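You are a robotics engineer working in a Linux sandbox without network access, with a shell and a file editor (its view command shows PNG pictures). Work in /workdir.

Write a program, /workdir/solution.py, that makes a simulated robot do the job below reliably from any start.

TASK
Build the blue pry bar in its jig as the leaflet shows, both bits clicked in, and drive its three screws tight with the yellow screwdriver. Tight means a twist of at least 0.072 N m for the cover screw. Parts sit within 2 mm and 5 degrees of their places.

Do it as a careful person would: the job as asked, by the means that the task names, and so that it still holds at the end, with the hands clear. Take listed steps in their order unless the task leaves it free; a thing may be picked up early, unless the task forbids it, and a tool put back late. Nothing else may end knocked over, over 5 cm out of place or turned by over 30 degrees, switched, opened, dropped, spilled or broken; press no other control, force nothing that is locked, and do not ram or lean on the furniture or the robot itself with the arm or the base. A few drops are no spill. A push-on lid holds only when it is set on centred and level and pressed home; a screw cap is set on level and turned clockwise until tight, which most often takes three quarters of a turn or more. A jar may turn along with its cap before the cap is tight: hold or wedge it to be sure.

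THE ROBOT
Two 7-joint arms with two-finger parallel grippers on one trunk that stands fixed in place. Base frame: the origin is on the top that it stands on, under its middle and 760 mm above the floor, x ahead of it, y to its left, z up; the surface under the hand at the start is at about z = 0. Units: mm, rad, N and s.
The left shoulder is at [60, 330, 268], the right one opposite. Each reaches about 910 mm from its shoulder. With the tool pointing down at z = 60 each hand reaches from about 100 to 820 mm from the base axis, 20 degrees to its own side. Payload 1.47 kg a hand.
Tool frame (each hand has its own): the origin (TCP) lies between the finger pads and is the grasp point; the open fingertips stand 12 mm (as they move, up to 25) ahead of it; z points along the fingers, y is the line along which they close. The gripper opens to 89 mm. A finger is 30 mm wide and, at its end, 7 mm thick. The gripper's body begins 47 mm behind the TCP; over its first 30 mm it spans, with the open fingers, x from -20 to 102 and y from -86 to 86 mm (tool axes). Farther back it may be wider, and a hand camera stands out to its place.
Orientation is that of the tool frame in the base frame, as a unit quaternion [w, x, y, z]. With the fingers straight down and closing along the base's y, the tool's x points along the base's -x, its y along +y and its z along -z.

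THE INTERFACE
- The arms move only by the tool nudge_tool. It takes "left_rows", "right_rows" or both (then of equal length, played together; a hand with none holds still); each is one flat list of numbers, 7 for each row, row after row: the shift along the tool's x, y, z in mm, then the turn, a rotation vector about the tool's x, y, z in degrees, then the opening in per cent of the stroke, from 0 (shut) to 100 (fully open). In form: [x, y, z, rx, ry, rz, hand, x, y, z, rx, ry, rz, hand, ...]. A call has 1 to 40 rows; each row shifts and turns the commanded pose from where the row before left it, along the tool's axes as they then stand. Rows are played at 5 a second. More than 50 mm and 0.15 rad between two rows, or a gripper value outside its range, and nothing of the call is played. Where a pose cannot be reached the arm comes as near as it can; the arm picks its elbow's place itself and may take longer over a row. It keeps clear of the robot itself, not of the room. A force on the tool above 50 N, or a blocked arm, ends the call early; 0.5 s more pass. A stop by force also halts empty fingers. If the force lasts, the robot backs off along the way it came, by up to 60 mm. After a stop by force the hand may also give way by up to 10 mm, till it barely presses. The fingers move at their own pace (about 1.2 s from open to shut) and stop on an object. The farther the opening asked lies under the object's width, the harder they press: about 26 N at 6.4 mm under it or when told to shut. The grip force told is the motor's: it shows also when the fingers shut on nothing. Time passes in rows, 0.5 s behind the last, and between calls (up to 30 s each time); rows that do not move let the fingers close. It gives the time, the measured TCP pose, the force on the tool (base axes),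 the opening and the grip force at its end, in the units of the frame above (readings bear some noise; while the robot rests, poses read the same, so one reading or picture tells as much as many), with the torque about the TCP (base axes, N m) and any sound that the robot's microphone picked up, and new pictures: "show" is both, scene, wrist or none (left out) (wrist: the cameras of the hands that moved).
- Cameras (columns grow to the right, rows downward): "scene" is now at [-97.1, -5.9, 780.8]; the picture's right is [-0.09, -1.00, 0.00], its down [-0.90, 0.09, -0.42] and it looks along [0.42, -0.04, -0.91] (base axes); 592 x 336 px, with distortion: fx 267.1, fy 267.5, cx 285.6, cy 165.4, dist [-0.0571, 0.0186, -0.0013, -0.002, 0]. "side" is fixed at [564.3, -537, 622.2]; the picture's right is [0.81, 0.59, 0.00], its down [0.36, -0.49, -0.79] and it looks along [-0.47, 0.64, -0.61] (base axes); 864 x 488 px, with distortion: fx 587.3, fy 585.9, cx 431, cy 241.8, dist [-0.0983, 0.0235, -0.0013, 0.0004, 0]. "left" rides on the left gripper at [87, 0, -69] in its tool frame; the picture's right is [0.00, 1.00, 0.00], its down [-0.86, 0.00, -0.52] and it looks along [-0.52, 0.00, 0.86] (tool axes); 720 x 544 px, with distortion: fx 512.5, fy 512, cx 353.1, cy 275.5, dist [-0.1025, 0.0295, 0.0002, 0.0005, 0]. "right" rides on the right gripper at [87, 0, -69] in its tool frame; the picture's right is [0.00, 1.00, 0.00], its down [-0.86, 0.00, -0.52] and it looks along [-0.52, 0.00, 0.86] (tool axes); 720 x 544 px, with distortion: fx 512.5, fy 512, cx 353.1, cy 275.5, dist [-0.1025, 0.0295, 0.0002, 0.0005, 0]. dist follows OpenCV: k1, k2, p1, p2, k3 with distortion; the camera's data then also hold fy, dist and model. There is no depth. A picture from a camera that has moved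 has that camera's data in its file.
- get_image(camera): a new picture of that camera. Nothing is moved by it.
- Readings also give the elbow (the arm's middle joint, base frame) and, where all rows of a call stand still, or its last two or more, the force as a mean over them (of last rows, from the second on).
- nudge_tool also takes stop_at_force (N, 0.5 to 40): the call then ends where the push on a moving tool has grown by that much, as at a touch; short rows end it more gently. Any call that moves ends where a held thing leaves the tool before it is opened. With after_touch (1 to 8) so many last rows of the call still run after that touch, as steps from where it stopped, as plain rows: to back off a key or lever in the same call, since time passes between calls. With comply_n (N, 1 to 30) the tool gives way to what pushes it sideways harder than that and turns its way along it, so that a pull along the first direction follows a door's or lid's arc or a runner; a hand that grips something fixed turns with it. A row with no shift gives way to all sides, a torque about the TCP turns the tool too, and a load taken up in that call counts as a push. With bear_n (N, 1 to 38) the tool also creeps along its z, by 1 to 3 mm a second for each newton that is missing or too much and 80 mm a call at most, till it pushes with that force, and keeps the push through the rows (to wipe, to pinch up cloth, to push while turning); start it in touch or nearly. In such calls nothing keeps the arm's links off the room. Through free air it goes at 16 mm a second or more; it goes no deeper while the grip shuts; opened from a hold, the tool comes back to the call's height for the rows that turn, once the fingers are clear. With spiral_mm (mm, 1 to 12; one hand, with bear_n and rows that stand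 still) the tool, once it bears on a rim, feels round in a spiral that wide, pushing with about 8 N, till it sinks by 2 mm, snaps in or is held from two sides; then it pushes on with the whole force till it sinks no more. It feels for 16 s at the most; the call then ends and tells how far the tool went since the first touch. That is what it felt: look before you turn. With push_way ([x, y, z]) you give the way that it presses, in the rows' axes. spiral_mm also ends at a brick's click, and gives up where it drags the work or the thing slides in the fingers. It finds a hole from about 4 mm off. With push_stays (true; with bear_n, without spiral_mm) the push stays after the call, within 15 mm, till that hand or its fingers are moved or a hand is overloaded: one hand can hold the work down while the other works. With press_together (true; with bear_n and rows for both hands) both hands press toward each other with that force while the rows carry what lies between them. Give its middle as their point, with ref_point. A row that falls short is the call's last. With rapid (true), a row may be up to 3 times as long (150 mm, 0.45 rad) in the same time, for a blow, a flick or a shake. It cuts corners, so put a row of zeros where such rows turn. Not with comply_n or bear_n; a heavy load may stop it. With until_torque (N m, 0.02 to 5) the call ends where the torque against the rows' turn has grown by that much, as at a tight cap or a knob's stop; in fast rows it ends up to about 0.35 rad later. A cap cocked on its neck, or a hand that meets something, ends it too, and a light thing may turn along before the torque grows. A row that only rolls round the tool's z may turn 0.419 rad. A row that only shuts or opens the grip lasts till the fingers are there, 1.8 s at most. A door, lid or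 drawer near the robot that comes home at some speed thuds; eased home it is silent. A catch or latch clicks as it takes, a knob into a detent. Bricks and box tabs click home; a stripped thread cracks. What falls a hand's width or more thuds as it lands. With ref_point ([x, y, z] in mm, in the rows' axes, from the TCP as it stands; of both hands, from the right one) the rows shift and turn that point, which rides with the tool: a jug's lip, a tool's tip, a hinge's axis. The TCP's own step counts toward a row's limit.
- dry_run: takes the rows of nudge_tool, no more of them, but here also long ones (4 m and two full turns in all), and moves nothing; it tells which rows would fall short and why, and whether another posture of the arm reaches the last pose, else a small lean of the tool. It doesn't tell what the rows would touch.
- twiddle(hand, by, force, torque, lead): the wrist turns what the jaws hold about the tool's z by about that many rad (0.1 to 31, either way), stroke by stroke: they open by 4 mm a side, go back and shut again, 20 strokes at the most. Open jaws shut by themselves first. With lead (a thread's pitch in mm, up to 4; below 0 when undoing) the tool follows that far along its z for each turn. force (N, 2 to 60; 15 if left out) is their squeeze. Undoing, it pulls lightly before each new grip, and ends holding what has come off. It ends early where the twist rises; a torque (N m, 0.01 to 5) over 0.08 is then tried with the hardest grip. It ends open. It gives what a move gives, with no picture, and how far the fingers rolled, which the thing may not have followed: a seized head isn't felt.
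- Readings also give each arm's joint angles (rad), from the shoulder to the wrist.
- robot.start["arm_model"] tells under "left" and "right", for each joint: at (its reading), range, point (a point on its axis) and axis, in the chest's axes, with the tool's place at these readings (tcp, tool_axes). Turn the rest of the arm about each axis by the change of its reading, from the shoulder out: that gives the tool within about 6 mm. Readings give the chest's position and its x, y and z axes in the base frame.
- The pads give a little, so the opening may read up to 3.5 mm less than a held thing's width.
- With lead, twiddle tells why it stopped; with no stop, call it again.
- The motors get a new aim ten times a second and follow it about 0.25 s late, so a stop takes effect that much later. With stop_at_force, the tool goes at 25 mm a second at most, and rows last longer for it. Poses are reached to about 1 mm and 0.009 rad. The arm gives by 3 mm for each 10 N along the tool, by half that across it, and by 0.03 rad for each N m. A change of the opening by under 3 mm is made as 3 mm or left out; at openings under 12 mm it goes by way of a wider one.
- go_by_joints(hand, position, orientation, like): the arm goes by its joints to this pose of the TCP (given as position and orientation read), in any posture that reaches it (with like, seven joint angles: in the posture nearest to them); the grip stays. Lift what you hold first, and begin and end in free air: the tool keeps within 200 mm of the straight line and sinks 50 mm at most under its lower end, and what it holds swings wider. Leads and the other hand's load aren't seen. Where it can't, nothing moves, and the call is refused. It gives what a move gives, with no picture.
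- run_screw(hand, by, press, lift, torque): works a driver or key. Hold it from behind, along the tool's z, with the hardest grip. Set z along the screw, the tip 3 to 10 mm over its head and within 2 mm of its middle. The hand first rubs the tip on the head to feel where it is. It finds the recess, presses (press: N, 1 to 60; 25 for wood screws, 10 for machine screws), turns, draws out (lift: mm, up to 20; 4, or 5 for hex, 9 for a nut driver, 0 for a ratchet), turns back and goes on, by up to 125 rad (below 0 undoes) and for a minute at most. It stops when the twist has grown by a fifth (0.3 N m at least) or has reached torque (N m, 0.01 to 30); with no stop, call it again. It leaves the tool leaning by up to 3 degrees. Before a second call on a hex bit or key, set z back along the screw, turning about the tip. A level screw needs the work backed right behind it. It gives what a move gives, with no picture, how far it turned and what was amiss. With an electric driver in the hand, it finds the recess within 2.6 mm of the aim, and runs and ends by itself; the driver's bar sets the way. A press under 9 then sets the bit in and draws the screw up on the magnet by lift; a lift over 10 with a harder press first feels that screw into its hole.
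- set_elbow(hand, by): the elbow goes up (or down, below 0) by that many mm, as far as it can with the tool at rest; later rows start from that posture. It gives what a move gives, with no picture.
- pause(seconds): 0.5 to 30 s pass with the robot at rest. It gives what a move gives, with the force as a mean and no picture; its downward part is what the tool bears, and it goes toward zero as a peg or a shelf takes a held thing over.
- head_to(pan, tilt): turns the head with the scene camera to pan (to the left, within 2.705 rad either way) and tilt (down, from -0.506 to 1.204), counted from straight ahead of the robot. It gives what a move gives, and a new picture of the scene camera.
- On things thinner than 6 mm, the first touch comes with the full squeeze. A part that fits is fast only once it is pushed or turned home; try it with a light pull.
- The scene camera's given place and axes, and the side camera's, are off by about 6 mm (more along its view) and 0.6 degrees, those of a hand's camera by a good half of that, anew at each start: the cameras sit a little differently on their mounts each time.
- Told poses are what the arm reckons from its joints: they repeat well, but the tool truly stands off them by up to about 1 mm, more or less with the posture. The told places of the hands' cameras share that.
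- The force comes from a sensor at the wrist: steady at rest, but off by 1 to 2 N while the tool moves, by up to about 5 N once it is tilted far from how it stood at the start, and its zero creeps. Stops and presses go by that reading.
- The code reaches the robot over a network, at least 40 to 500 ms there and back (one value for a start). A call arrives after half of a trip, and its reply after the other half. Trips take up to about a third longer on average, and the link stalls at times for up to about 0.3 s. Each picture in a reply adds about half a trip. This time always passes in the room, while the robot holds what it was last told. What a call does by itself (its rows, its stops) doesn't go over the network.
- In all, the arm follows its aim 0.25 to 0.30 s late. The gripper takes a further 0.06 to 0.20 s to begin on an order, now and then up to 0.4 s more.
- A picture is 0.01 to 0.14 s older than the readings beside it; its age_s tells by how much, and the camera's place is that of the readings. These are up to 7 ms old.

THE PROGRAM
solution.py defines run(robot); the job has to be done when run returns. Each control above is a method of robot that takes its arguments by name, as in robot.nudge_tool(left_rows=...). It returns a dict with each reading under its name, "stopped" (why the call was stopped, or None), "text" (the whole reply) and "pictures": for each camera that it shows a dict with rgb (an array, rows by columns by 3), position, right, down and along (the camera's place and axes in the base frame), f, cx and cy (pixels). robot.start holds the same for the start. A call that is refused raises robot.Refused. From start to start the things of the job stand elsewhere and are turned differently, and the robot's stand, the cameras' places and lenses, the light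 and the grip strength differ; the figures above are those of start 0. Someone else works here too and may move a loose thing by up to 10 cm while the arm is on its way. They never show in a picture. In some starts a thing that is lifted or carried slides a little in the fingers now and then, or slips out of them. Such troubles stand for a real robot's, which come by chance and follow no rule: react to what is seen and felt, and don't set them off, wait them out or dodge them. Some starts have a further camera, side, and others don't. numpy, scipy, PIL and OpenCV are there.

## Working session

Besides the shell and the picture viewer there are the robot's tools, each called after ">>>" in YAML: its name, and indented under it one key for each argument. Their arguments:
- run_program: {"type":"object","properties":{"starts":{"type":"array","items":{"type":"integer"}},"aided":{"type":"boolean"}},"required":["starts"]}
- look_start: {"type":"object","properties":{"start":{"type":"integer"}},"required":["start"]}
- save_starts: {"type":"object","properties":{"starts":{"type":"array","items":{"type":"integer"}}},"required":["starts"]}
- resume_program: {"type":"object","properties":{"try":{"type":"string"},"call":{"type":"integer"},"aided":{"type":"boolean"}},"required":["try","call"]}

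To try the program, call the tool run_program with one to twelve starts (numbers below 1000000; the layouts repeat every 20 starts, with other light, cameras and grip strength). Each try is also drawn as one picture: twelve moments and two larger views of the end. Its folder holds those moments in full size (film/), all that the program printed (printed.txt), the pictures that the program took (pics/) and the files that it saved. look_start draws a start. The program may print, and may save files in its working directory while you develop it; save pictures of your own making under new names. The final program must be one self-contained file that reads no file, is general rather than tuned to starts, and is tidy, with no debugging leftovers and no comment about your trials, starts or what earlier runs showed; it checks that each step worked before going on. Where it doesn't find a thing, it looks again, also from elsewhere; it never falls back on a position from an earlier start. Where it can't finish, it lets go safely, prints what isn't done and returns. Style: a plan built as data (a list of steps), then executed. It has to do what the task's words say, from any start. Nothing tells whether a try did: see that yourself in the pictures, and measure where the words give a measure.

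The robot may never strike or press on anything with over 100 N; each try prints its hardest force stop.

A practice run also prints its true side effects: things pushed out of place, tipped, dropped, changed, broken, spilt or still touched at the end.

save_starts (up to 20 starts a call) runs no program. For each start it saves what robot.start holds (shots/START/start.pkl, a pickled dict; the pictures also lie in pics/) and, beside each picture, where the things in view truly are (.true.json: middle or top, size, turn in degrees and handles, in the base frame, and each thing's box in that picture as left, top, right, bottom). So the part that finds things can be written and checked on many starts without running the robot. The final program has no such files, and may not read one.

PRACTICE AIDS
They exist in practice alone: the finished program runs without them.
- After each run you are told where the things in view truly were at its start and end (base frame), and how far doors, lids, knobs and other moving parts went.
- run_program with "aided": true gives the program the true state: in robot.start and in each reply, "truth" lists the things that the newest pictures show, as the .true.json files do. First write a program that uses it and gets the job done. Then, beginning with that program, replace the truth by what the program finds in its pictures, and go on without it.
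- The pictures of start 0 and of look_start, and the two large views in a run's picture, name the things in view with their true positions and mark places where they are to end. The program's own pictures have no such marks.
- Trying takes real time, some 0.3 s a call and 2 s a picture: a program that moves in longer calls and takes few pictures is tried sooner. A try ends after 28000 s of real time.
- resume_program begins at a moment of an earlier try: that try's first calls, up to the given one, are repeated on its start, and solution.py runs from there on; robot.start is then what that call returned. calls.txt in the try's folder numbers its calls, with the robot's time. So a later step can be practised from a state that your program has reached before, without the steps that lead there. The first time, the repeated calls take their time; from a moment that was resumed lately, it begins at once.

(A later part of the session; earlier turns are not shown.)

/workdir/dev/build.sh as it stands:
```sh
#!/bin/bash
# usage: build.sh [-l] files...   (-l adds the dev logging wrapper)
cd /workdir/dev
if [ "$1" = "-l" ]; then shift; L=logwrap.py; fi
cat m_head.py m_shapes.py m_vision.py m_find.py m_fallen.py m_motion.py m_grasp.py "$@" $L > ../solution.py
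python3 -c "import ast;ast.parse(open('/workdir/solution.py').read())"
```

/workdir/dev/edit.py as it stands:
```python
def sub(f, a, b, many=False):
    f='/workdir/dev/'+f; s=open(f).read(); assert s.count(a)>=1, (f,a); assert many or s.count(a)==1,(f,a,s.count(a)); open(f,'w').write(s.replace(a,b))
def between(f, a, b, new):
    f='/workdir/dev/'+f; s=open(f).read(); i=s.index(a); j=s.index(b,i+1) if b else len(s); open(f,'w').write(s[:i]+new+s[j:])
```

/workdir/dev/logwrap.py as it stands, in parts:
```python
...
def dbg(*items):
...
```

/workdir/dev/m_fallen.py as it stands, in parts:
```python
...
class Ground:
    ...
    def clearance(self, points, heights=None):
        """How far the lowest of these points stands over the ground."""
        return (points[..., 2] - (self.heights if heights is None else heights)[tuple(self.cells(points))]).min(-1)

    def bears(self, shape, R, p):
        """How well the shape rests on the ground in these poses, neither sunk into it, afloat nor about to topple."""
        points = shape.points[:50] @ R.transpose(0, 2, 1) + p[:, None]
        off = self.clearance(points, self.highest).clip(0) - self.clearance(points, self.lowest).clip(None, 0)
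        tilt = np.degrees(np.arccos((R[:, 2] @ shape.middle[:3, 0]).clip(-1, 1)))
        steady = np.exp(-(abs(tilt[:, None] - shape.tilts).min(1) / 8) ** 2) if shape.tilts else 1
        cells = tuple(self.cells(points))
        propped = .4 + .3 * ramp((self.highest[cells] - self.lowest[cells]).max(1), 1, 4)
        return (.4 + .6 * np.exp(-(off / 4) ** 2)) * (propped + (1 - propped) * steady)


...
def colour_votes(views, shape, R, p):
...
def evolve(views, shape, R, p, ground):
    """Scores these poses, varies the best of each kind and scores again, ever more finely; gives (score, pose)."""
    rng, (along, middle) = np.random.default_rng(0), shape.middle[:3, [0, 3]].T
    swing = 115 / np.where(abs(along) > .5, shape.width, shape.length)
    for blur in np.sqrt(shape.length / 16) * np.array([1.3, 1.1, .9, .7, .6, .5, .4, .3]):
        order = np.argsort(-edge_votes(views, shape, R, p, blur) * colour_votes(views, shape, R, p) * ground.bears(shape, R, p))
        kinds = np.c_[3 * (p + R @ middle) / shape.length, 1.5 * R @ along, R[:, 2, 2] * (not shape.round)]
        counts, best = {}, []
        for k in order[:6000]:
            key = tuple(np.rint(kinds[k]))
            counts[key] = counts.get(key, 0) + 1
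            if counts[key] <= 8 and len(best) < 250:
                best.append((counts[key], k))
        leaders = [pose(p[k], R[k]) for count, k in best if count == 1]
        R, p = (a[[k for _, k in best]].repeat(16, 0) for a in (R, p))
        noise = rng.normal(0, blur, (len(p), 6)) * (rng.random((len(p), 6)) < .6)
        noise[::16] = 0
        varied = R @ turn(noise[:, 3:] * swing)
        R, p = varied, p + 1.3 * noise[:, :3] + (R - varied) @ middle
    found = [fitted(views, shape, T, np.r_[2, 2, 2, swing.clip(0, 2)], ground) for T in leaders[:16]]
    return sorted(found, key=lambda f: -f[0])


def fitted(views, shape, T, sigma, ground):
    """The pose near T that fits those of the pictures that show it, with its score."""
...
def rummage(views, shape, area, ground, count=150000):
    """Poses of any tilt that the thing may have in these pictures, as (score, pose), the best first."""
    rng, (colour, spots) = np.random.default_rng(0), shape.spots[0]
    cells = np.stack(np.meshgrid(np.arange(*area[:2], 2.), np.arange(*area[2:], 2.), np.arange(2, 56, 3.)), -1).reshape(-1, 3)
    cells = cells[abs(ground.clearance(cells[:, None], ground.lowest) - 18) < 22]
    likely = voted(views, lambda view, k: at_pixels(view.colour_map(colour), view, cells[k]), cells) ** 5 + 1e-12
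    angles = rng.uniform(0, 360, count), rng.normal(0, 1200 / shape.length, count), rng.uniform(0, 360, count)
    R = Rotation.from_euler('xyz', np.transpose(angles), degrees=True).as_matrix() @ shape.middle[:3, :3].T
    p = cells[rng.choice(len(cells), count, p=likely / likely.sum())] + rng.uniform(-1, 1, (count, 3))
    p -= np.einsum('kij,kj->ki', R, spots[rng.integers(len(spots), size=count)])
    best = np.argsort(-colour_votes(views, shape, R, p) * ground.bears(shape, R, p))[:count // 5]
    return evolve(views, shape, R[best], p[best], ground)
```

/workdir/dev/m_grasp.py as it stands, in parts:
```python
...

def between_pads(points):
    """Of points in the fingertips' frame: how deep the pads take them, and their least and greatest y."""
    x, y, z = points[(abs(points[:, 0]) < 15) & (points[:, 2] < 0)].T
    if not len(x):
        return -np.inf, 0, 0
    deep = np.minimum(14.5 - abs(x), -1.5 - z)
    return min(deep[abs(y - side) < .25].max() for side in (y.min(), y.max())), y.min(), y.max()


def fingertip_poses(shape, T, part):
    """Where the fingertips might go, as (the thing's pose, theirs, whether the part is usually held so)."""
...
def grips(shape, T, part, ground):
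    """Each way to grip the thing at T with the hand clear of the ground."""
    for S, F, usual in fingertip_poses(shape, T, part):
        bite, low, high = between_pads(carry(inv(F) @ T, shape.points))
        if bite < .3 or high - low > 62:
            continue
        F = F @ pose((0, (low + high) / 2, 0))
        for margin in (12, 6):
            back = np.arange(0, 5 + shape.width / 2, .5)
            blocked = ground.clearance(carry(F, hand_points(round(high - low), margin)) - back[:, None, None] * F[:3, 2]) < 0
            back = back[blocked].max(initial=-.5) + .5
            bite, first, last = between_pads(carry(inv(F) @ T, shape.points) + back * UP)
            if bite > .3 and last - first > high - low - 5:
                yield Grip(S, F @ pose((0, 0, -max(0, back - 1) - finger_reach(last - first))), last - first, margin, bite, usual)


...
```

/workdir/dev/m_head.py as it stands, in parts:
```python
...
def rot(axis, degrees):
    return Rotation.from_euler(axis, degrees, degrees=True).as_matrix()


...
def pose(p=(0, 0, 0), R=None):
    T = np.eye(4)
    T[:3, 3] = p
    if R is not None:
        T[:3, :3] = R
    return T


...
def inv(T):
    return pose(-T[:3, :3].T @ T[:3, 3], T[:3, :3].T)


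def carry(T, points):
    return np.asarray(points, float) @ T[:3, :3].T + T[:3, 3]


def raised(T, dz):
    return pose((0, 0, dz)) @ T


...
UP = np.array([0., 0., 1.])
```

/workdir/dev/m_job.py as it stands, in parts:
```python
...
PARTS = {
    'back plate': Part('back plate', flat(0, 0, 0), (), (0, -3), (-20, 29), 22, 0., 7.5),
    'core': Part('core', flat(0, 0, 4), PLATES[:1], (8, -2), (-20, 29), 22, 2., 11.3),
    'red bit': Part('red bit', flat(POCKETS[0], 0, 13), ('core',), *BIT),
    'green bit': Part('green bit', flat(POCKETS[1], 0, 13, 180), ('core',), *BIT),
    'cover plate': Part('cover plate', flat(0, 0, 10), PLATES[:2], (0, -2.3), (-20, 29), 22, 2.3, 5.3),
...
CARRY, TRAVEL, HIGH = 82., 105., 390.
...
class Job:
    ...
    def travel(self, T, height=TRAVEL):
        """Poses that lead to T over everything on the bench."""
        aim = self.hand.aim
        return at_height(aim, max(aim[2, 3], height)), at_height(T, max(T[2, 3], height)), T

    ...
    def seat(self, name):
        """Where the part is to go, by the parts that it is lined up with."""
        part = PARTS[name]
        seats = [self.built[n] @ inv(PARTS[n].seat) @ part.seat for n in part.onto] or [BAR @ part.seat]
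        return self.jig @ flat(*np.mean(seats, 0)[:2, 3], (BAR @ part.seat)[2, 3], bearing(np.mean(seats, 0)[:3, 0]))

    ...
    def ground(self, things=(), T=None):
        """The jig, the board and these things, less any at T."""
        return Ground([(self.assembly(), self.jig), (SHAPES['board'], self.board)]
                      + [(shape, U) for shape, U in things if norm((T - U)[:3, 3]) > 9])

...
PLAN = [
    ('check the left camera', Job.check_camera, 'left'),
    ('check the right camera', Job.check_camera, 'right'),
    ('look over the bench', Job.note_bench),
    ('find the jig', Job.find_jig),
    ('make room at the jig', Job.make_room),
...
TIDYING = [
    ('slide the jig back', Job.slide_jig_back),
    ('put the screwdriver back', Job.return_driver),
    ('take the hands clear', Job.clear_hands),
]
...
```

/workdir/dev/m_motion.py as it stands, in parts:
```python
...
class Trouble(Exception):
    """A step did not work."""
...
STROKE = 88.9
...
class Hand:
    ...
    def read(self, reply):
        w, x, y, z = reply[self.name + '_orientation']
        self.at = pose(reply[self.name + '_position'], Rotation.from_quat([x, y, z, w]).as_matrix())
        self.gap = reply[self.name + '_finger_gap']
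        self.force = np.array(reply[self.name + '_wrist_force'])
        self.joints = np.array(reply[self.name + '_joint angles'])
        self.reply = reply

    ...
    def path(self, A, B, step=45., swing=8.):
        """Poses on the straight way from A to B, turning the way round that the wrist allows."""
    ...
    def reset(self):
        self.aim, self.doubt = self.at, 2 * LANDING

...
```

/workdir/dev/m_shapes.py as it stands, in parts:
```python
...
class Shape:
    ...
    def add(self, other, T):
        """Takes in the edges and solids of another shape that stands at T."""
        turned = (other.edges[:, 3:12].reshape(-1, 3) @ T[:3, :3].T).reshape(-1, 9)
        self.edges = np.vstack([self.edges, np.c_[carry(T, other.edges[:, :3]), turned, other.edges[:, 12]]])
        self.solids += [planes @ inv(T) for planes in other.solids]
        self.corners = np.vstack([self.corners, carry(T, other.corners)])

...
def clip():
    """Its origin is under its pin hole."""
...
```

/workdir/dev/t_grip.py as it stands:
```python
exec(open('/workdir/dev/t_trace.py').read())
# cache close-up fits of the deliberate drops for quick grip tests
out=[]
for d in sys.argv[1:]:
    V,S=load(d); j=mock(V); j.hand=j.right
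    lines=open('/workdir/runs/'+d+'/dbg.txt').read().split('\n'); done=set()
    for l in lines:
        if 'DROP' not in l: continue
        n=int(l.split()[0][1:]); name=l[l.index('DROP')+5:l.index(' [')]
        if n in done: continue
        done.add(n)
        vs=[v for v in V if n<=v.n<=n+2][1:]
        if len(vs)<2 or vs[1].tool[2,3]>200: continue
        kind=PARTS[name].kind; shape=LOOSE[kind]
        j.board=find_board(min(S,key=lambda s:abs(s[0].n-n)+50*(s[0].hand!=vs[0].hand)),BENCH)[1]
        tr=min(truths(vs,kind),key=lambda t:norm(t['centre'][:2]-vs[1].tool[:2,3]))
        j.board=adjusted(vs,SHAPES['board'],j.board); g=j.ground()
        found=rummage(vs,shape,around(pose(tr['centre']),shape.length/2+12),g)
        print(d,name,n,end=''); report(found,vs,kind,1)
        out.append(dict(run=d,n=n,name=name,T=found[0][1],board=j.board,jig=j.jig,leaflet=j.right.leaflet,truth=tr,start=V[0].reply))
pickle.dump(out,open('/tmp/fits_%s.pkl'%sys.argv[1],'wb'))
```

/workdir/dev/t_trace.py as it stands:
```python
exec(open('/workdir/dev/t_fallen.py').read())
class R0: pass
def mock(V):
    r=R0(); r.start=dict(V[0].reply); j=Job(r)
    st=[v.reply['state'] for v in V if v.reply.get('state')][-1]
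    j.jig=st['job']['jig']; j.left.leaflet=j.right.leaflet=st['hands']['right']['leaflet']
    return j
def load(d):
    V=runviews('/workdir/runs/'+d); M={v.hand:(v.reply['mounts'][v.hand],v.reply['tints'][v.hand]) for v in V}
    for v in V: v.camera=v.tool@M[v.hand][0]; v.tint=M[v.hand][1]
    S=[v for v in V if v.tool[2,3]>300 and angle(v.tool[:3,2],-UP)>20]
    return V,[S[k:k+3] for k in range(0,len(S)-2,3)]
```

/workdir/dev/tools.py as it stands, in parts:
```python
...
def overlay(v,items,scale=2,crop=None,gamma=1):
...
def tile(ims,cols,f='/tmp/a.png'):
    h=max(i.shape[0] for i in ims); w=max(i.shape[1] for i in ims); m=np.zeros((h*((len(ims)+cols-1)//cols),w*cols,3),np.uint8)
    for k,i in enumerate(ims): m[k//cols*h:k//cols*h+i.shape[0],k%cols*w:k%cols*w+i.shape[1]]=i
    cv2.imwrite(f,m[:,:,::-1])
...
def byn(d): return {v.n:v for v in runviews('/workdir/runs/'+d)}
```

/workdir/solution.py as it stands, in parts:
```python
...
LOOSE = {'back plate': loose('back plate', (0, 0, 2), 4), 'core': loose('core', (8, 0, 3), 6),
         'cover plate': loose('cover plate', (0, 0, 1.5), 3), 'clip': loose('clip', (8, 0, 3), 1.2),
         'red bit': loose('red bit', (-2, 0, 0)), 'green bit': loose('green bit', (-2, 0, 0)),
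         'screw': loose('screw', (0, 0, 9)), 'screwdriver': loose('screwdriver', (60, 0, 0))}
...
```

```bash
cd /workdir; echo "import resource; print('max MB',resource.getrusage(0).ru_maxrss//1000)" >> dev/t_grip.py; time OMP_NUM_THREADS=1 timeout 400 python3 -u dev/t_grip.py 030_start1 030_start3 2>&1 | tail -22
```

```text
030_start1 front screw 31   0.308 [214. -95.  19.] tilt 81 yaw 74 | d=1.4 tilt 78 20.0
030_start1 middle screw 42   0.325 [214. -95.  20.] tilt 76 yaw 75 | d=2.2 tilt 78 20.0
030_start1 rear screw 60   0.405 [205. -68.  15.] tilt 1 yaw 40 | d=1.3 tilt 0 -82.0
030_start1 green bit 70   0.361 [202.  21.  10.] tilt 61 yaw 63 | d=1.8 tilt 0 -117.0
030_start1 back plate 116   0.315 [308.  47.  15.] tilt 167 yaw 136 | d=14.0 tilt 4 136.0
030_start3 front screw 31   0.405 [205. -25.   9.] tilt 179 yaw -137 | d=0.8 tilt 180 28.0
030_start3 middle screw 41   0.360 [205. -25.   8.] tilt 179 yaw -92 | d=0.6 tilt 180 28.0
030_start3 rear screw 51   0.456 [208.  56.   9.] tilt 180 yaw -123 | d=1.4 tilt 180 96.0
030_start3 green bit 61   0.417 [207.  80.  12.] tilt 118 yaw -54 | d=1.0 tilt 60 126.0
030_start3 red bit 77   0.384 [192. 128.  11.] tilt 2 yaw -55 | d=0.7 tilt 180 -55.0
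030_start3 clip 87   0.359 [201. 204.  19.] tilt 7 yaw -97 | d=0.7 tilt 0 -96.0
030_start3 back plate 102   0.480 [226.  80.  19.] tilt 8 yaw -83 | d=2.6 tilt 8 -83.0
030_start3 core 112   0.477 [263.  98.  17.] tilt 9 yaw -92 | d=0.2 tilt 9 -92.0
030_start3 cover plate 122   0.407 [278.  56.  14.] tilt 26 yaw -94 | d=1.1 tilt 21 -94.0
max MB 3188
real	1m39.957s
user	1m28.254s
sys	0m11.651s
```

```bash
cd /workdir; cat > /tmp/v.py <<'E'
exec(open('/workdir/dev/tools.py').read())
F=pickle.load(open('/tmp/fits_030_start1.pkl','rb'))+pickle.load(open('/tmp/fits_030_start6.pkl','rb'))
ims=[]
for f in F:
    if f['name']=='back plate' and f['run'][-1] in '16':
        V=byn(f['run'])
        for n in (f['n']+1,f['n']+2):
            ims.append(overlay(V[n],[(LOOSE['back plate'],f['T'])],1))
        del V
tile(ims,2)
E
OMP_NUM_THREADS=1 timeout 100 python3 /tmp/v.py; OMP_NUM_THREADS=1 timeout 400 python3 -u dev/t_grip2.py
```

```text
start1 31 front screw on board [148. -55.  18.] tilt 81 all 509 usual 0 second 0 room [-99, -99]
       right lean 0 w 8.9 m 12 bite 2.7 ASIDE [-17.90 0.00 22.92 | -180.00 -81.39 -0.00]
start1 42 middle screw on board [147. -55.  18.] tilt 76 all 758 usual 0 second 0 room [-99, -99]
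       right lean 15 w 8.9 m 12 bite 3.7 ASIDE [-7.87 0.00 26.85 | -180.00 -60.93 -0.00]
start1 60 rear screw on board [112. -58.   7.] tilt 1 all 3673 usual 40 second 0 room [100, 100]
       right lean 1 w 8.9 m 12 bite 2.7 usual [8.00 0.00 35.59 | 180.00 0.00 0.00]
start1 70 green bit on board [ 22. -60.  11.] tilt 61 all 175 usual 0 second 0 room [-99, -99]
       left lean 40 w 7.3 m 12 bite 6.7 ASIDE [1.55 0.00 22.89 | 180.00 -39.08 0.00]
start1 116 back plate on board [ 2. 47. 23.] tilt 167 all 480 usual 0 second 382 room [105, 114]
       right lean 0 w 22.4 m 12 bite 6.3 second [-12.06 0.41 14.63 | -11.87 5.38 180.00]
start3 31 front screw on board [207. -44.  17.] tilt 179 all 2637 usual 0 second 343 room [102, 101]
       right lean 0 w 4.9 m 12 bite 4.1 second [10.90 -0.07 18.09 | 1.07 -0.62 -180.00]
start3 41 middle screw on board [207. -44.  17.] tilt 179 all 2577 usual 0 second 245 room [99, 108]
       right lean 0 w 4.8 m 12 bite 5.1 second [8.86 0.00 18.08 | 0.00 -0.89 -180.00]
start3 51 rear screw on board [126. -47.  17.] tilt 180 all 4283 usual 0 second 1290 room [112, 124]
       right lean 0 w 4.8 m 12 bite 5.1 second [0.00 -0.02 18.06 | 0.24 0.00 180.00]
start3 61 green bit on board [102. -49.  12.] tilt 118 all 391 usual 0 second 0 room [-99, -99]
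       right lean 0 w 24.9 m 12 bite 2.7 ASIDE [-12.00 -0.04 21.26 | -90.00 0.43 90.00]
start3 77 red bit on board [ 56. -67.  11.] tilt 2 all 156 usual 0 second 0 room [-99, -99]
       right lean 20 w 5.9 m 12 bite 2.2 ASIDE [7.13 0.00 24.79 | -0.00 20.37 180.00]
start3 87 clip on board [-29. -64.  18.] tilt 7 all 1079 usual 60 second 0 room [30, 57]
       right lean 7 w 11.8 m 12 bite 3.5 usual [8.12 0.00 25.92 | 180.00 0.00 180.00]
start3 102 back plate on board [103. -30.  11.] tilt 8 all 643 usual 34 second 0 room [105, 104]
       right lean 8 w 22.0 m 12 bite 3.0 usual [1.63 0.00 23.63 | 180.00 0.00 0.00]
start3 112 core on board [67.  5. 17.] tilt 9 all 441 usual 28 second 0 room [103, 103]
       right lean 9 w 22.0 m 12 bite 6.5 usual [-9.74 0.00 23.13 | 180.00 0.00 0.00]
start3 122 cover plate on board [121.  23.  14.] tilt 26 all 396 usual 6 second 0 room [24, 24]
       right lean 26 w 22.0 m 6 bite 2.3 usual [-11.80 -0.00 23.33 | 180.00 0.00 0.00]
start6 30 front screw on board [123. -30.   6.] tilt 78 all 134 usual 0 second 0 room [-99, -99]
       right lean 40 w 8.9 m 12 bite 4.1 ASIDE [5.49 0.00 30.38 | -180.00 37.58 0.00]
start6 40 middle screw on board [122. -33.   1.] tilt 39 all 660 usual 0 second 0 room [-99, -99]
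       right lean 0 w 8.9 m 12 bite 3.9 ASIDE [5.63 0.00 30.35 | 180.00 38.76 -0.00]
start6 62 rear screw on board [143. -54.   1.] tilt 0 all 3802 usual 88 second 0 room [121, 79]
       right lean 0 w 8.9 m 12 bite 2.8 usual [6.00 0.00 35.59 | 180.00 0.00 180.00]
start6 72 green bit on board [ 82. -53.  12.] tilt 60 all 297 usual 0 second 0 room [-99, -99]
       right lean 0 w 7.3 m 12 bite 2.3 ASIDE [19.00 0.00 20.00 | 180.00 1.92 0.00]
start6 82 red bit on board [ 27. -63.  16.] tilt 67 all 1049 usual 20 second 0 room [104, 59]
       right lean 29 w 7.3 m 12 bite 2.1 usual [8.00 0.00 21.27 | 180.00 0.00 0.00]
start6 92 clip on board [ 68. -39.   9.] tilt 5 all 483 usual 36 second 0 room [115, 114]
       right lean 5 w 11.8 m 12 bite 2.5 usual [-20.81 0.00 25.92 | 180.00 0.00 0.00]
start6 117 back plate on board [ 58. -27.  22.] tilt 170 all 537 usual 0 second 483 room [111, 111]
       right lean 0 w 22.4 m 12 bite 4.4 second [24.49 0.35 17.11 | -10.01 -0.24 180.00]
start6 127 core on board [27. 11. 16.] tilt 7 all 456 usual 28 second 0 room [60, 60]
       right lean 7 w 22.0 m 12 bite 6.5 usual [-2.31 0.00 23.13 | 180.00 0.00 0.00]
start6 137 cover plate on board [65. 34. 17.] tilt 8 all 702 usual 20 second 0 room [50, 50]
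       right lean 8 w 22.0 m 12 bite 2.3 usual [-11.80 0.00 23.33 | 180.00 0.00 0.00]
start5 31 front screw on board [160. -44.  16.] tilt 77 all 209 usual 0 second 0 room [-99, -99]
       right lean 0 w 8.9 m 6 bite 2.7 ASIDE [-6.78 0.00 23.94 | -180.00 -77.17 -0.00]
start5 42 middle screw on board [ 99. -63.  10.] tilt 76 all 657 usual 0 second 0 room [-99, -99]
       right lean 0 w 8.9 m 12 bite 4.4 ASIDE [-8.74 0.00 22.46 | 180.00 -76.10 0.00]
start5 52 rear screw on board [118. -76.  10.] tilt 77 all 303 usual 0 second 43 room [75, 75]
       right lean 0 w 4.8 m 12 bite 1.5 second [9.22 0.00 22.31 | -180.00 -77.29 -0.00]
start5 62 green bit on board [135. -91.   3.] tilt 116 all 191 usual 0 second 0 room [-99, -99]
       right lean 20 w 7.3 m 12 bite 1.1 ASIDE [1.87 0.00 25.56 | 180.00 -20.91 0.00]
start5 72 red bit on board [140. -52.  13.] tilt 147 all 539 usual 0 second 0 room [-99, -99]
       right lean 15 w 6.6 m 12 bite 2.6 ASIDE [-0.94 0.00 24.38 | 0.00 -14.16 180.00]
start5 82 clip on board [ 56. -67.  20.] tilt 27 all 198 usual 34 second 0 room [21, 21]
       right lean 27 w 11.8 m 12 bite 3.0 usual [8.12 0.00 25.92 | 180.00 0.00 180.00]
start5 107 back plate on board [ 74. -37.  16.] tilt 1 all 360 usual 0 second 0 room [-99, -99]
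       right lean 40 w 22.0 m 12 bite 7.3 ASIDE [-1.31 -0.01 24.96 | -179.66 -40.74 0.00]
start5 117 core on board [112. -16.  18.] tilt 171 all 309 usual 0 second 258 room [95, 95]
       right lean 0 w 22.5 m 12 bite 2.5 second [-15.12 0.35 15.11 | 6.62 -5.39 -0.00]
start5 127 cover plate on board [48. 35. 14.] tilt 30 all 281 usual 0 second 0 room [-99, -99]
       right lean 0 w 6.9 m 12 bite 2.4 ASIDE [-31.80 -6.08 26.28 | 149.91 0.12 0.00]
```

View /tmp/a.png

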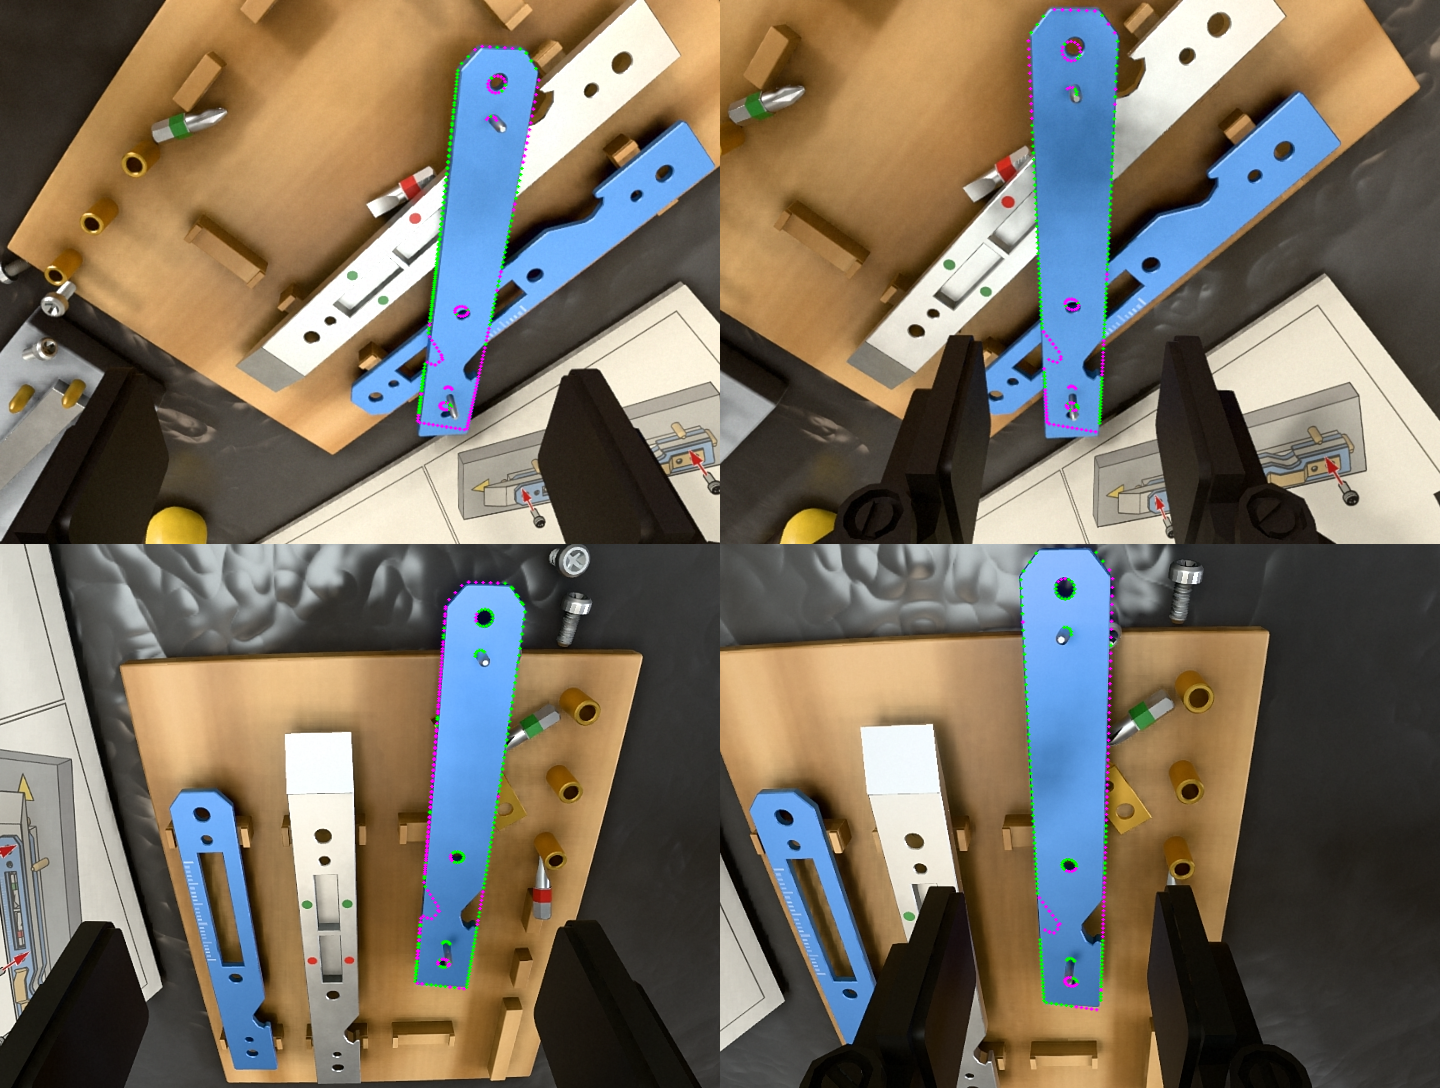

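```bash
cd /workdir; python3 - <<'E'
exec(open('dev/edit.py').read())
sub('m_fallen.py','np.exp(-(off / 4) ** 2)','np.exp(-(off / (2.5 + shape.length / 10)) ** 2)')
sub('m_fallen.py','''    found = [fitted(views, shape, T, np.r_[2, 2, 2, swing.clip(0, 2)], ground) for T in leaders[:16]]
    return sorted(found, key=lambda f: -f[0])
''','''    flips = [] if shape.round else [shape.middle @ pose(R=rot(axis, 180)) @ inv(shape.middle) for axis in 'xyz']
    leaders = leaders[:14] + [T @ flip for T in leaders[:2] for flip in flips]
    return sorted((fitted(views, shape, T, np.r_[2, 2, 2, swing.clip(0, 2)], ground) for T in leaders), key=lambda f: -f[0])
''')
sub('m_fallen.py','''    best = np.argsort(-colour_votes(views, shape, R, p) * ground.bears(shape, R, p))[:count // 5]
''','''    scores = [colour_votes(views, shape, *some) * ground.bears(shape, *some) for some in zip(np.split(R, 10), np.split(p, 10))]
    best = np.argsort(-np.concatenate(scores))[:count // 5]
''')
sub('m_grasp.py','''def between_pads(points):
    """Of points in the fingertips' frame: how deep the pads take them, and their least and greatest y."""
    x, y, z = points[(abs(points[:, 0]) < 15) & (points[:, 2] < 0)].T
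''','''def between_pads(shape, T):
    """For the thing at T in the fingertips' frame: how deep the pads take it, and its least and greatest y there."""
    points = carry(T, shape.points)
    x, y, z = points[(abs(points[:, 0]) < 15) & ((points[:, 2] < 0) | (not shape.round))].T
''')
sub('m_grasp.py','between_pads(carry(inv(F) @ T, shape.points))','between_pads(shape, inv(F) @ T)')
sub('m_grasp.py','between_pads(carry(inv(F) @ T, shape.points) + back * UP)','between_pads(shape, raised(inv(F) @ T, back))')
sub('m_grasp.py','''    for S, F, usual in fingertip_poses(shape, T, part):
''','''    over = ground.clearance(carry(T, shape.points))
    T = raised(T, -over * (abs(over) < 1.5))
    for S, F, usual in fingertip_poses(shape, T, part):
''')
sub('t_grip.py',"        out.append(","        for v in V: v.cache={}\n        out.append(")
E
(OMP_NUM_THREADS=1 timeout 400 python3 -u dev/t_grip.py 030_start1 030_start3 > /tmp/g1.txt 2>&1 &); OMP_NUM_THREADS=1 timeout 400 python3 -u dev/t_grip.py 030_start6 030_start5 > /tmp/g2.txt 2>&1; cat /tmp/g1.txt /tmp/g2.txt | grep -v "screw\|bit"; OMP_NUM_THREADS=1 timeout 400 python3 -u dev/t_grip2.py | paste - - | sed 's/on board//; s/  */ /g' | cut -c1-170
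```

```text
030_start1 back plate 116   0.462 [307.  46.  28.] tilt 5 yaw 136 | d=3.4 tilt 4 136.0
030_start3 clip 87   0.396 [200. 204.  20.] tilt 2 yaw -97 | d=0.6 tilt 0 -96.0
030_start3 back plate 102   0.507 [226.  80.  19.] tilt 8 yaw -83 | d=2.6 tilt 8 -83.0
030_start3 core 112   0.391 [263.  97.  16.] tilt 12 yaw -92 | d=1.0 tilt 9 -92.0
030_start3 cover plate 122   0.548 [278.  57.  14.] tilt 23 yaw -94 | d=0.6 tilt 21 -94.0
max MB 2343
030_start6 clip 92   0.488 [241. -56.  11.] tilt 2 yaw -56 | d=1.2 tilt 0 -56.0
030_start6 back plate 117   0.412 [249. -35.  24.] tilt 5 yaw -90 | d=4.4 tilt 5 -90.0
030_start6 core 127   0.587 [287. -20.  20.] tilt 6 yaw -89 | d=1.0 tilt 8 -89.0
030_start6 cover plate 137   0.361 [310. -44.  19.] tilt 11 yaw -89 | d=1.4 tilt 9 -89.0
030_start5 clip 82   0.379 [206. -16.  22.] tilt 29 yaw -91 | d=1.3 tilt 25 -92.0
030_start5 back plate 107   0.499 [239. -22.  25.] tilt 7 yaw -87 | d=2.7 tilt 1 -87.0
030_start5 core 117   0.266 [390.  38.  34.] tilt 111 yaw 73 | d=172.9 tilt 6 -94.0
030_start5 cover plate 127   0.576 [308.   4.  15.] tilt 31 yaw -87 | d=0.5 tilt 30 -87.0
max MB 2287
start1 31 front screw [147. -55. 17.] tilt 80 all 845 usual 0 second 16 room [60, 72]	 right lean 0 w 4.8 m 6 bite 2.1 second [9.14 0.00 21.87 | -180.00 -79.72 -0.00]
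start1 42 middle screw [148. -55. 18.] tilt 80 all 716 usual 0 second 0 room [-99, -99]	 right lean 0 w 8.9 m 12 bite 4.4 ASIDE [-17.86 0.00 21.69 | 180.00 -79.98 0.00]
start1 60 rear screw [112. -58. 8.] tilt 1 all 3723 usual 40 second 0 room [99, 99]	 right lean 1 w 8.9 m 12 bite 2.8 usual [-8.00 0.00 35.59 | 180.00 0.00 180.00]
start1 70 green bit [ 22. -60. 10.] tilt 60 all 177 usual 0 second 0 room [-99, -99]	 left lean 40 w 7.3 m 12 bite 6.8 ASIDE [1.55 0.00 22.86 | 180.00 -39.26 0.00]
start1 116 back plate [ 2. 47. 21.] tilt 5 all 512 usual 36 second 0 room [63, 79]	 right lean 5 w 22.0 m 12 bite 5.5 usual [1.63 -0.00 22.13 | 180.00 0.00 0.00]
start3 31 front screw [207. -44. 17.] tilt 180 all 2514 usual 0 second 239 room [102, 102]	 right lean 0 w 4.8 m 12 bite 3.2 second [-12.00 -0.02 18.06 | 0.31 0.00 180.00
start3 41 middle screw [207. -45. 16.] tilt 180 all 2474 usual 0 second 186 room [95, 89]	 right lean 0 w 4.8 m 12 bite 2.4 second [-13.00 -0.02 18.06 | 0.35 -0.00 180.00
start3 51 rear screw [126. -47. 17.] tilt 180 all 4207 usual 0 second 1274 room [111, 124]	 right lean 0 w 4.8 m 12 bite 5.1 second [-0.07 -0.02 18.06 | 0.24 -0.42 180.00
start3 61 green bit [103. -48. 13.] tilt 116 all 365 usual 0 second 0 room [-99, -99]	 right lean 0 w 25.0 m 12 bite 2.4 ASIDE [12.00 0.03 21.31 | 90.00 1.09 -90.00]
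start3 77 red bit [ 56. -67. 12.] tilt 2 all 154 usual 0 second 0 room [-99, -99]	 right lean 20 w 5.9 m 12 bite 2.5 ASIDE [7.14 0.00 24.67 | 0.00 21.38 180.00]
start3 87 clip [-29. -64. 17.] tilt 2 all 1359 usual 60 second 0 room [16, 49]	 right lean 2 w 11.8 m 12 bite 3.5 usual [8.12 -0.00 25.92 | 180.00 0.00 180.00]
start3 102 back plate [103. -30. 11.] tilt 8 all 538 usual 34 second 0 room [107, 106]	 right lean 8 w 22.0 m 12 bite 3.5 usual [1.63 0.00 23.13 | 180.00 0.00 0.00]
start3 112 core [67. 4. 16.] tilt 12 all 366 usual 28 second 0 room [75, 75]	 right lean 12 w 22.0 m 12 bite 3.5 usual [-17.18 0.00 25.13 | 180.00 0.00 0.00]
start3 122 cover plate [120. 23. 14.] tilt 23 all 333 usual 4 second 0 room [30, 30]	 right lean 23 w 22.0 m 6 bite 2.3 usual [-18.16 0.00 23.33 | 180.00 0.00 0.00]
start6 30 front screw [123. -30. 7.] tilt 81 all 56 usual 0 second 0 room [-99, -99]	 right lean 40 w 8.9 m 12 bite 3.4 ASIDE [5.87 0.00 30.30 | 180.00 40.69 -0.00]
start6 40 middle screw [122. -33. 1.] tilt 36 all 2419 usual 0 second 0 room [-99, -99]	 right lean 0 w 9.4 m 12 bite 2.6 ASIDE [-4.63 3.22 30.42 | 162.72 -32.59 -0.00]
start6 62 rear screw [143. -54. 1.] tilt 0 all 3868 usual 120 second 0 room [122, 78]	 right lean 0 w 8.9 m 12 bite 2.7 usual [-3.00 0.00 35.59 | 180.00 0.00 0.00]
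start6 72 green bit [ 82. -53. 12.] tilt 59 all 240 usual 0 second 0 room [-99, -99]	 left lean 40 w 7.3 m 12 bite 6.4 ASIDE [1.60 0.00 23.23 | 180.00 -37.02 -0.00]
start6 82 red bit [ 28. -61. 19.] tilt 77 all 793 usual 20 second 0 room [88, 88]	 right lean 0 w 7.0 m 12 bite 1.8 usual [6.00 0.00 21.27 | 180.00 0.00 0.00]
start6 92 clip [ 68. -39. 9.] tilt 2 all 435 usual 36 second 0 room [113, 113]	 right lean 2 w 11.8 m 12 bite 3.5 usual [20.81 0.00 25.92 | 180.00 0.00 180.00]
start6 117 back plate [ 57. -28. 17.] tilt 5 all 413 usual 8 second 0 room [98, 98]	 left lean 5 w 22.0 m 12 bite 5.5 usual [-22.87 -0.00 22.13 | 180.00 0.00 0.00]
start6 127 core [28. 11. 16.] tilt 6 all 315 usual 28 second 0 room [65, 65]	 right lean 6 w 22.0 m 12 bite 6.5 usual [-2.31 0.00 23.13 | 180.00 0.00 0.00]
start6 137 cover plate [65. 34. 18.] tilt 11 all 656 usual 20 second 0 room [62, 62]	 left lean 11 w 22.0 m 12 bite 2.3 usual [18.16 0.00 23.33 | 180.00 0.00 180.00]
start5 31 front screw [160. -44. 16.] tilt 78 all 205 usual 0 second 0 room [-99, -99]	 right lean 0 w 8.9 m 6 bite 2.6 ASIDE [-5.80 0.00 23.93 | -180.00 -77.86 0.00]
start5 42 middle screw [ 99. -63. 10.] tilt 76 all 662 usual 0 second 0 room [-99, -99]	 right lean 0 w 8.9 m 12 bite 4.5 ASIDE [-8.73 0.00 22.48 | -180.00 -75.97 -0.00]
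start5 52 rear screw [118. -75. 10.] tilt 77 all 301 usual 0 second 37 room [76, 76]	 right lean 0 w 4.8 m 12 bite 1.7 second [9.22 0.00 22.38 | 180.00 -77.23 0.00]
start5 62 green bit [135. -91. 2.] tilt 122 all 207 usual 0 second 0 room [-99, -99]	 right lean 20 w 7.3 m 12 bite 1.0 ASIDE [1.88 0.00 25.67 | 180.00 -20.02 -0.00]
start5 72 red bit [138. -51. 8.] tilt 159 all 241 usual 0 second 0 room [-99, -99]	 right lean 20 w 6.9 m 12 bite 2.9 ASIDE [-12.92 0.00 17.89 | -0.00 16.45 180.00]
start5 82 clip [ 56. -67. 21.] tilt 29 all 151 usual 52 second 0 room [17, 17]	 right lean 29 w 11.8 m 12 bite 3.5 usual [-8.12 0.00 25.92 | 180.00 0.00 0.00]
start5 107 back plate [ 75. -38. 17.] tilt 7 all 191 usual 6 second 0 room [104, 104]	 right lean 7 w 22.0 m 6 bite 1.0 usual [-16.74 -0.00 25.63 | 180.00 0.00 0.00]
start5 117 core [ 30. 114. 40.] tilt 111 all 341 usual 0 second 292 room [16, 16]	 right lean 0 w 13.6 m 12 bite 7.7 second [66.90 2.79 24.43 | 68.52 -14.75 0.00]
start5 127 cover plate [48. 35. 14.] tilt 31 all 168 usual 0 second 0 room [-99, -99]	 right lean 40 w 20.4 m 12 bite 5.7 ASIDE [-0.82 0.77 18.42 | 149.04 -39.42 0.00]
```

```bash
cd /workdir; cat > dev/x_slip.py <<'E'


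_set_in0 = Job.set_in
_DONE = set()
X_RATE = .45
X_TN = {'back plate': 'pry bar back plate', 'core': 'pry bar core', 'cover plate': 'pry bar cover plate', 'clip': 'pocket clip', 'red bit': 'red banded bit', 'green bit': 'green banded bit', 'screw': 'cover screw'}


def _set_in(self, name):
    rng = np.random.default_rng(int(self.robot.start['left_position'][0] * 10 + self.robot.start['right_position'][1] * 1000) % 99991 + 7 * list(PARTS).index(name))
    if name not in _DONE and rng.random() < X_RATE:
        _DONE.add(name)
        hand, part = self.hand, PARTS[name]
        poses = []
        for G in self.travel(raised(self.seat(name) @ inv(hand.held), 30), CARRY):
            poses += hand.path(poses[-1] if poses else hand.aim, G, 30)
        n = len(poses) - 1 if rng.random() < .25 else int(rng.integers(1, len(poses) - 1))
        poses = (poses + [poses[-1]] * 3)[:min(n + 3, 40)]
        n = len(poses) - 3
        rows = np.array(hand.rows(hand.aim, poses)[hand.name + '_rows']).reshape(-1, 7)
        rows[n:, 6] = 100 * (part.width + 8) / STROKE
        hand.read(self.robot.nudge_tool(**{hand.name + '_rows': [float(v) for v in rows.ravel()]}))
        hand.reset()
        dbg('DROP', name, poses[n][:3, 3])
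        raise Trouble('slip')
    return _set_in0(self, name)


Job.set_in = _set_in
PLAN[17:] = []
TIDYING[:2] = []
E
cat > dev/sum.sh <<'E'
#!/bin/bash
# usage: sum.sh RUNPREFIX -> troubles per step for each start
for d in /workdir/runs/$1_*; do
  echo "$(basename $d) calls=$(tail -1 $d/dbg.txt | cut -d' ' -f1) t=$(grep -o 'time_s: [0-9]*' $d/replies.txt | tail -1 | cut -d' ' -f2) last=$(grep '== step' $d/dbg.txt | tail -1 | cut -d' ' -f4)"
  awk '/== step/{s=$4} /TROUBLE|Error|rror:/{if(s!=p){printf "%s  [%s]", (p==""?"":"\n"), s; p=s}; $2=""; printf " %s;", substr($0,1,'${2:-60}')} END{if(p!="")print ""}' $d/dbg.txt | sed 's/  */ /g; s/ the / /g'
done
E
chmod +x dev/sum.sh; dev/build.sh -l m_job.py x_slip.py
```

```text
(no output)
```

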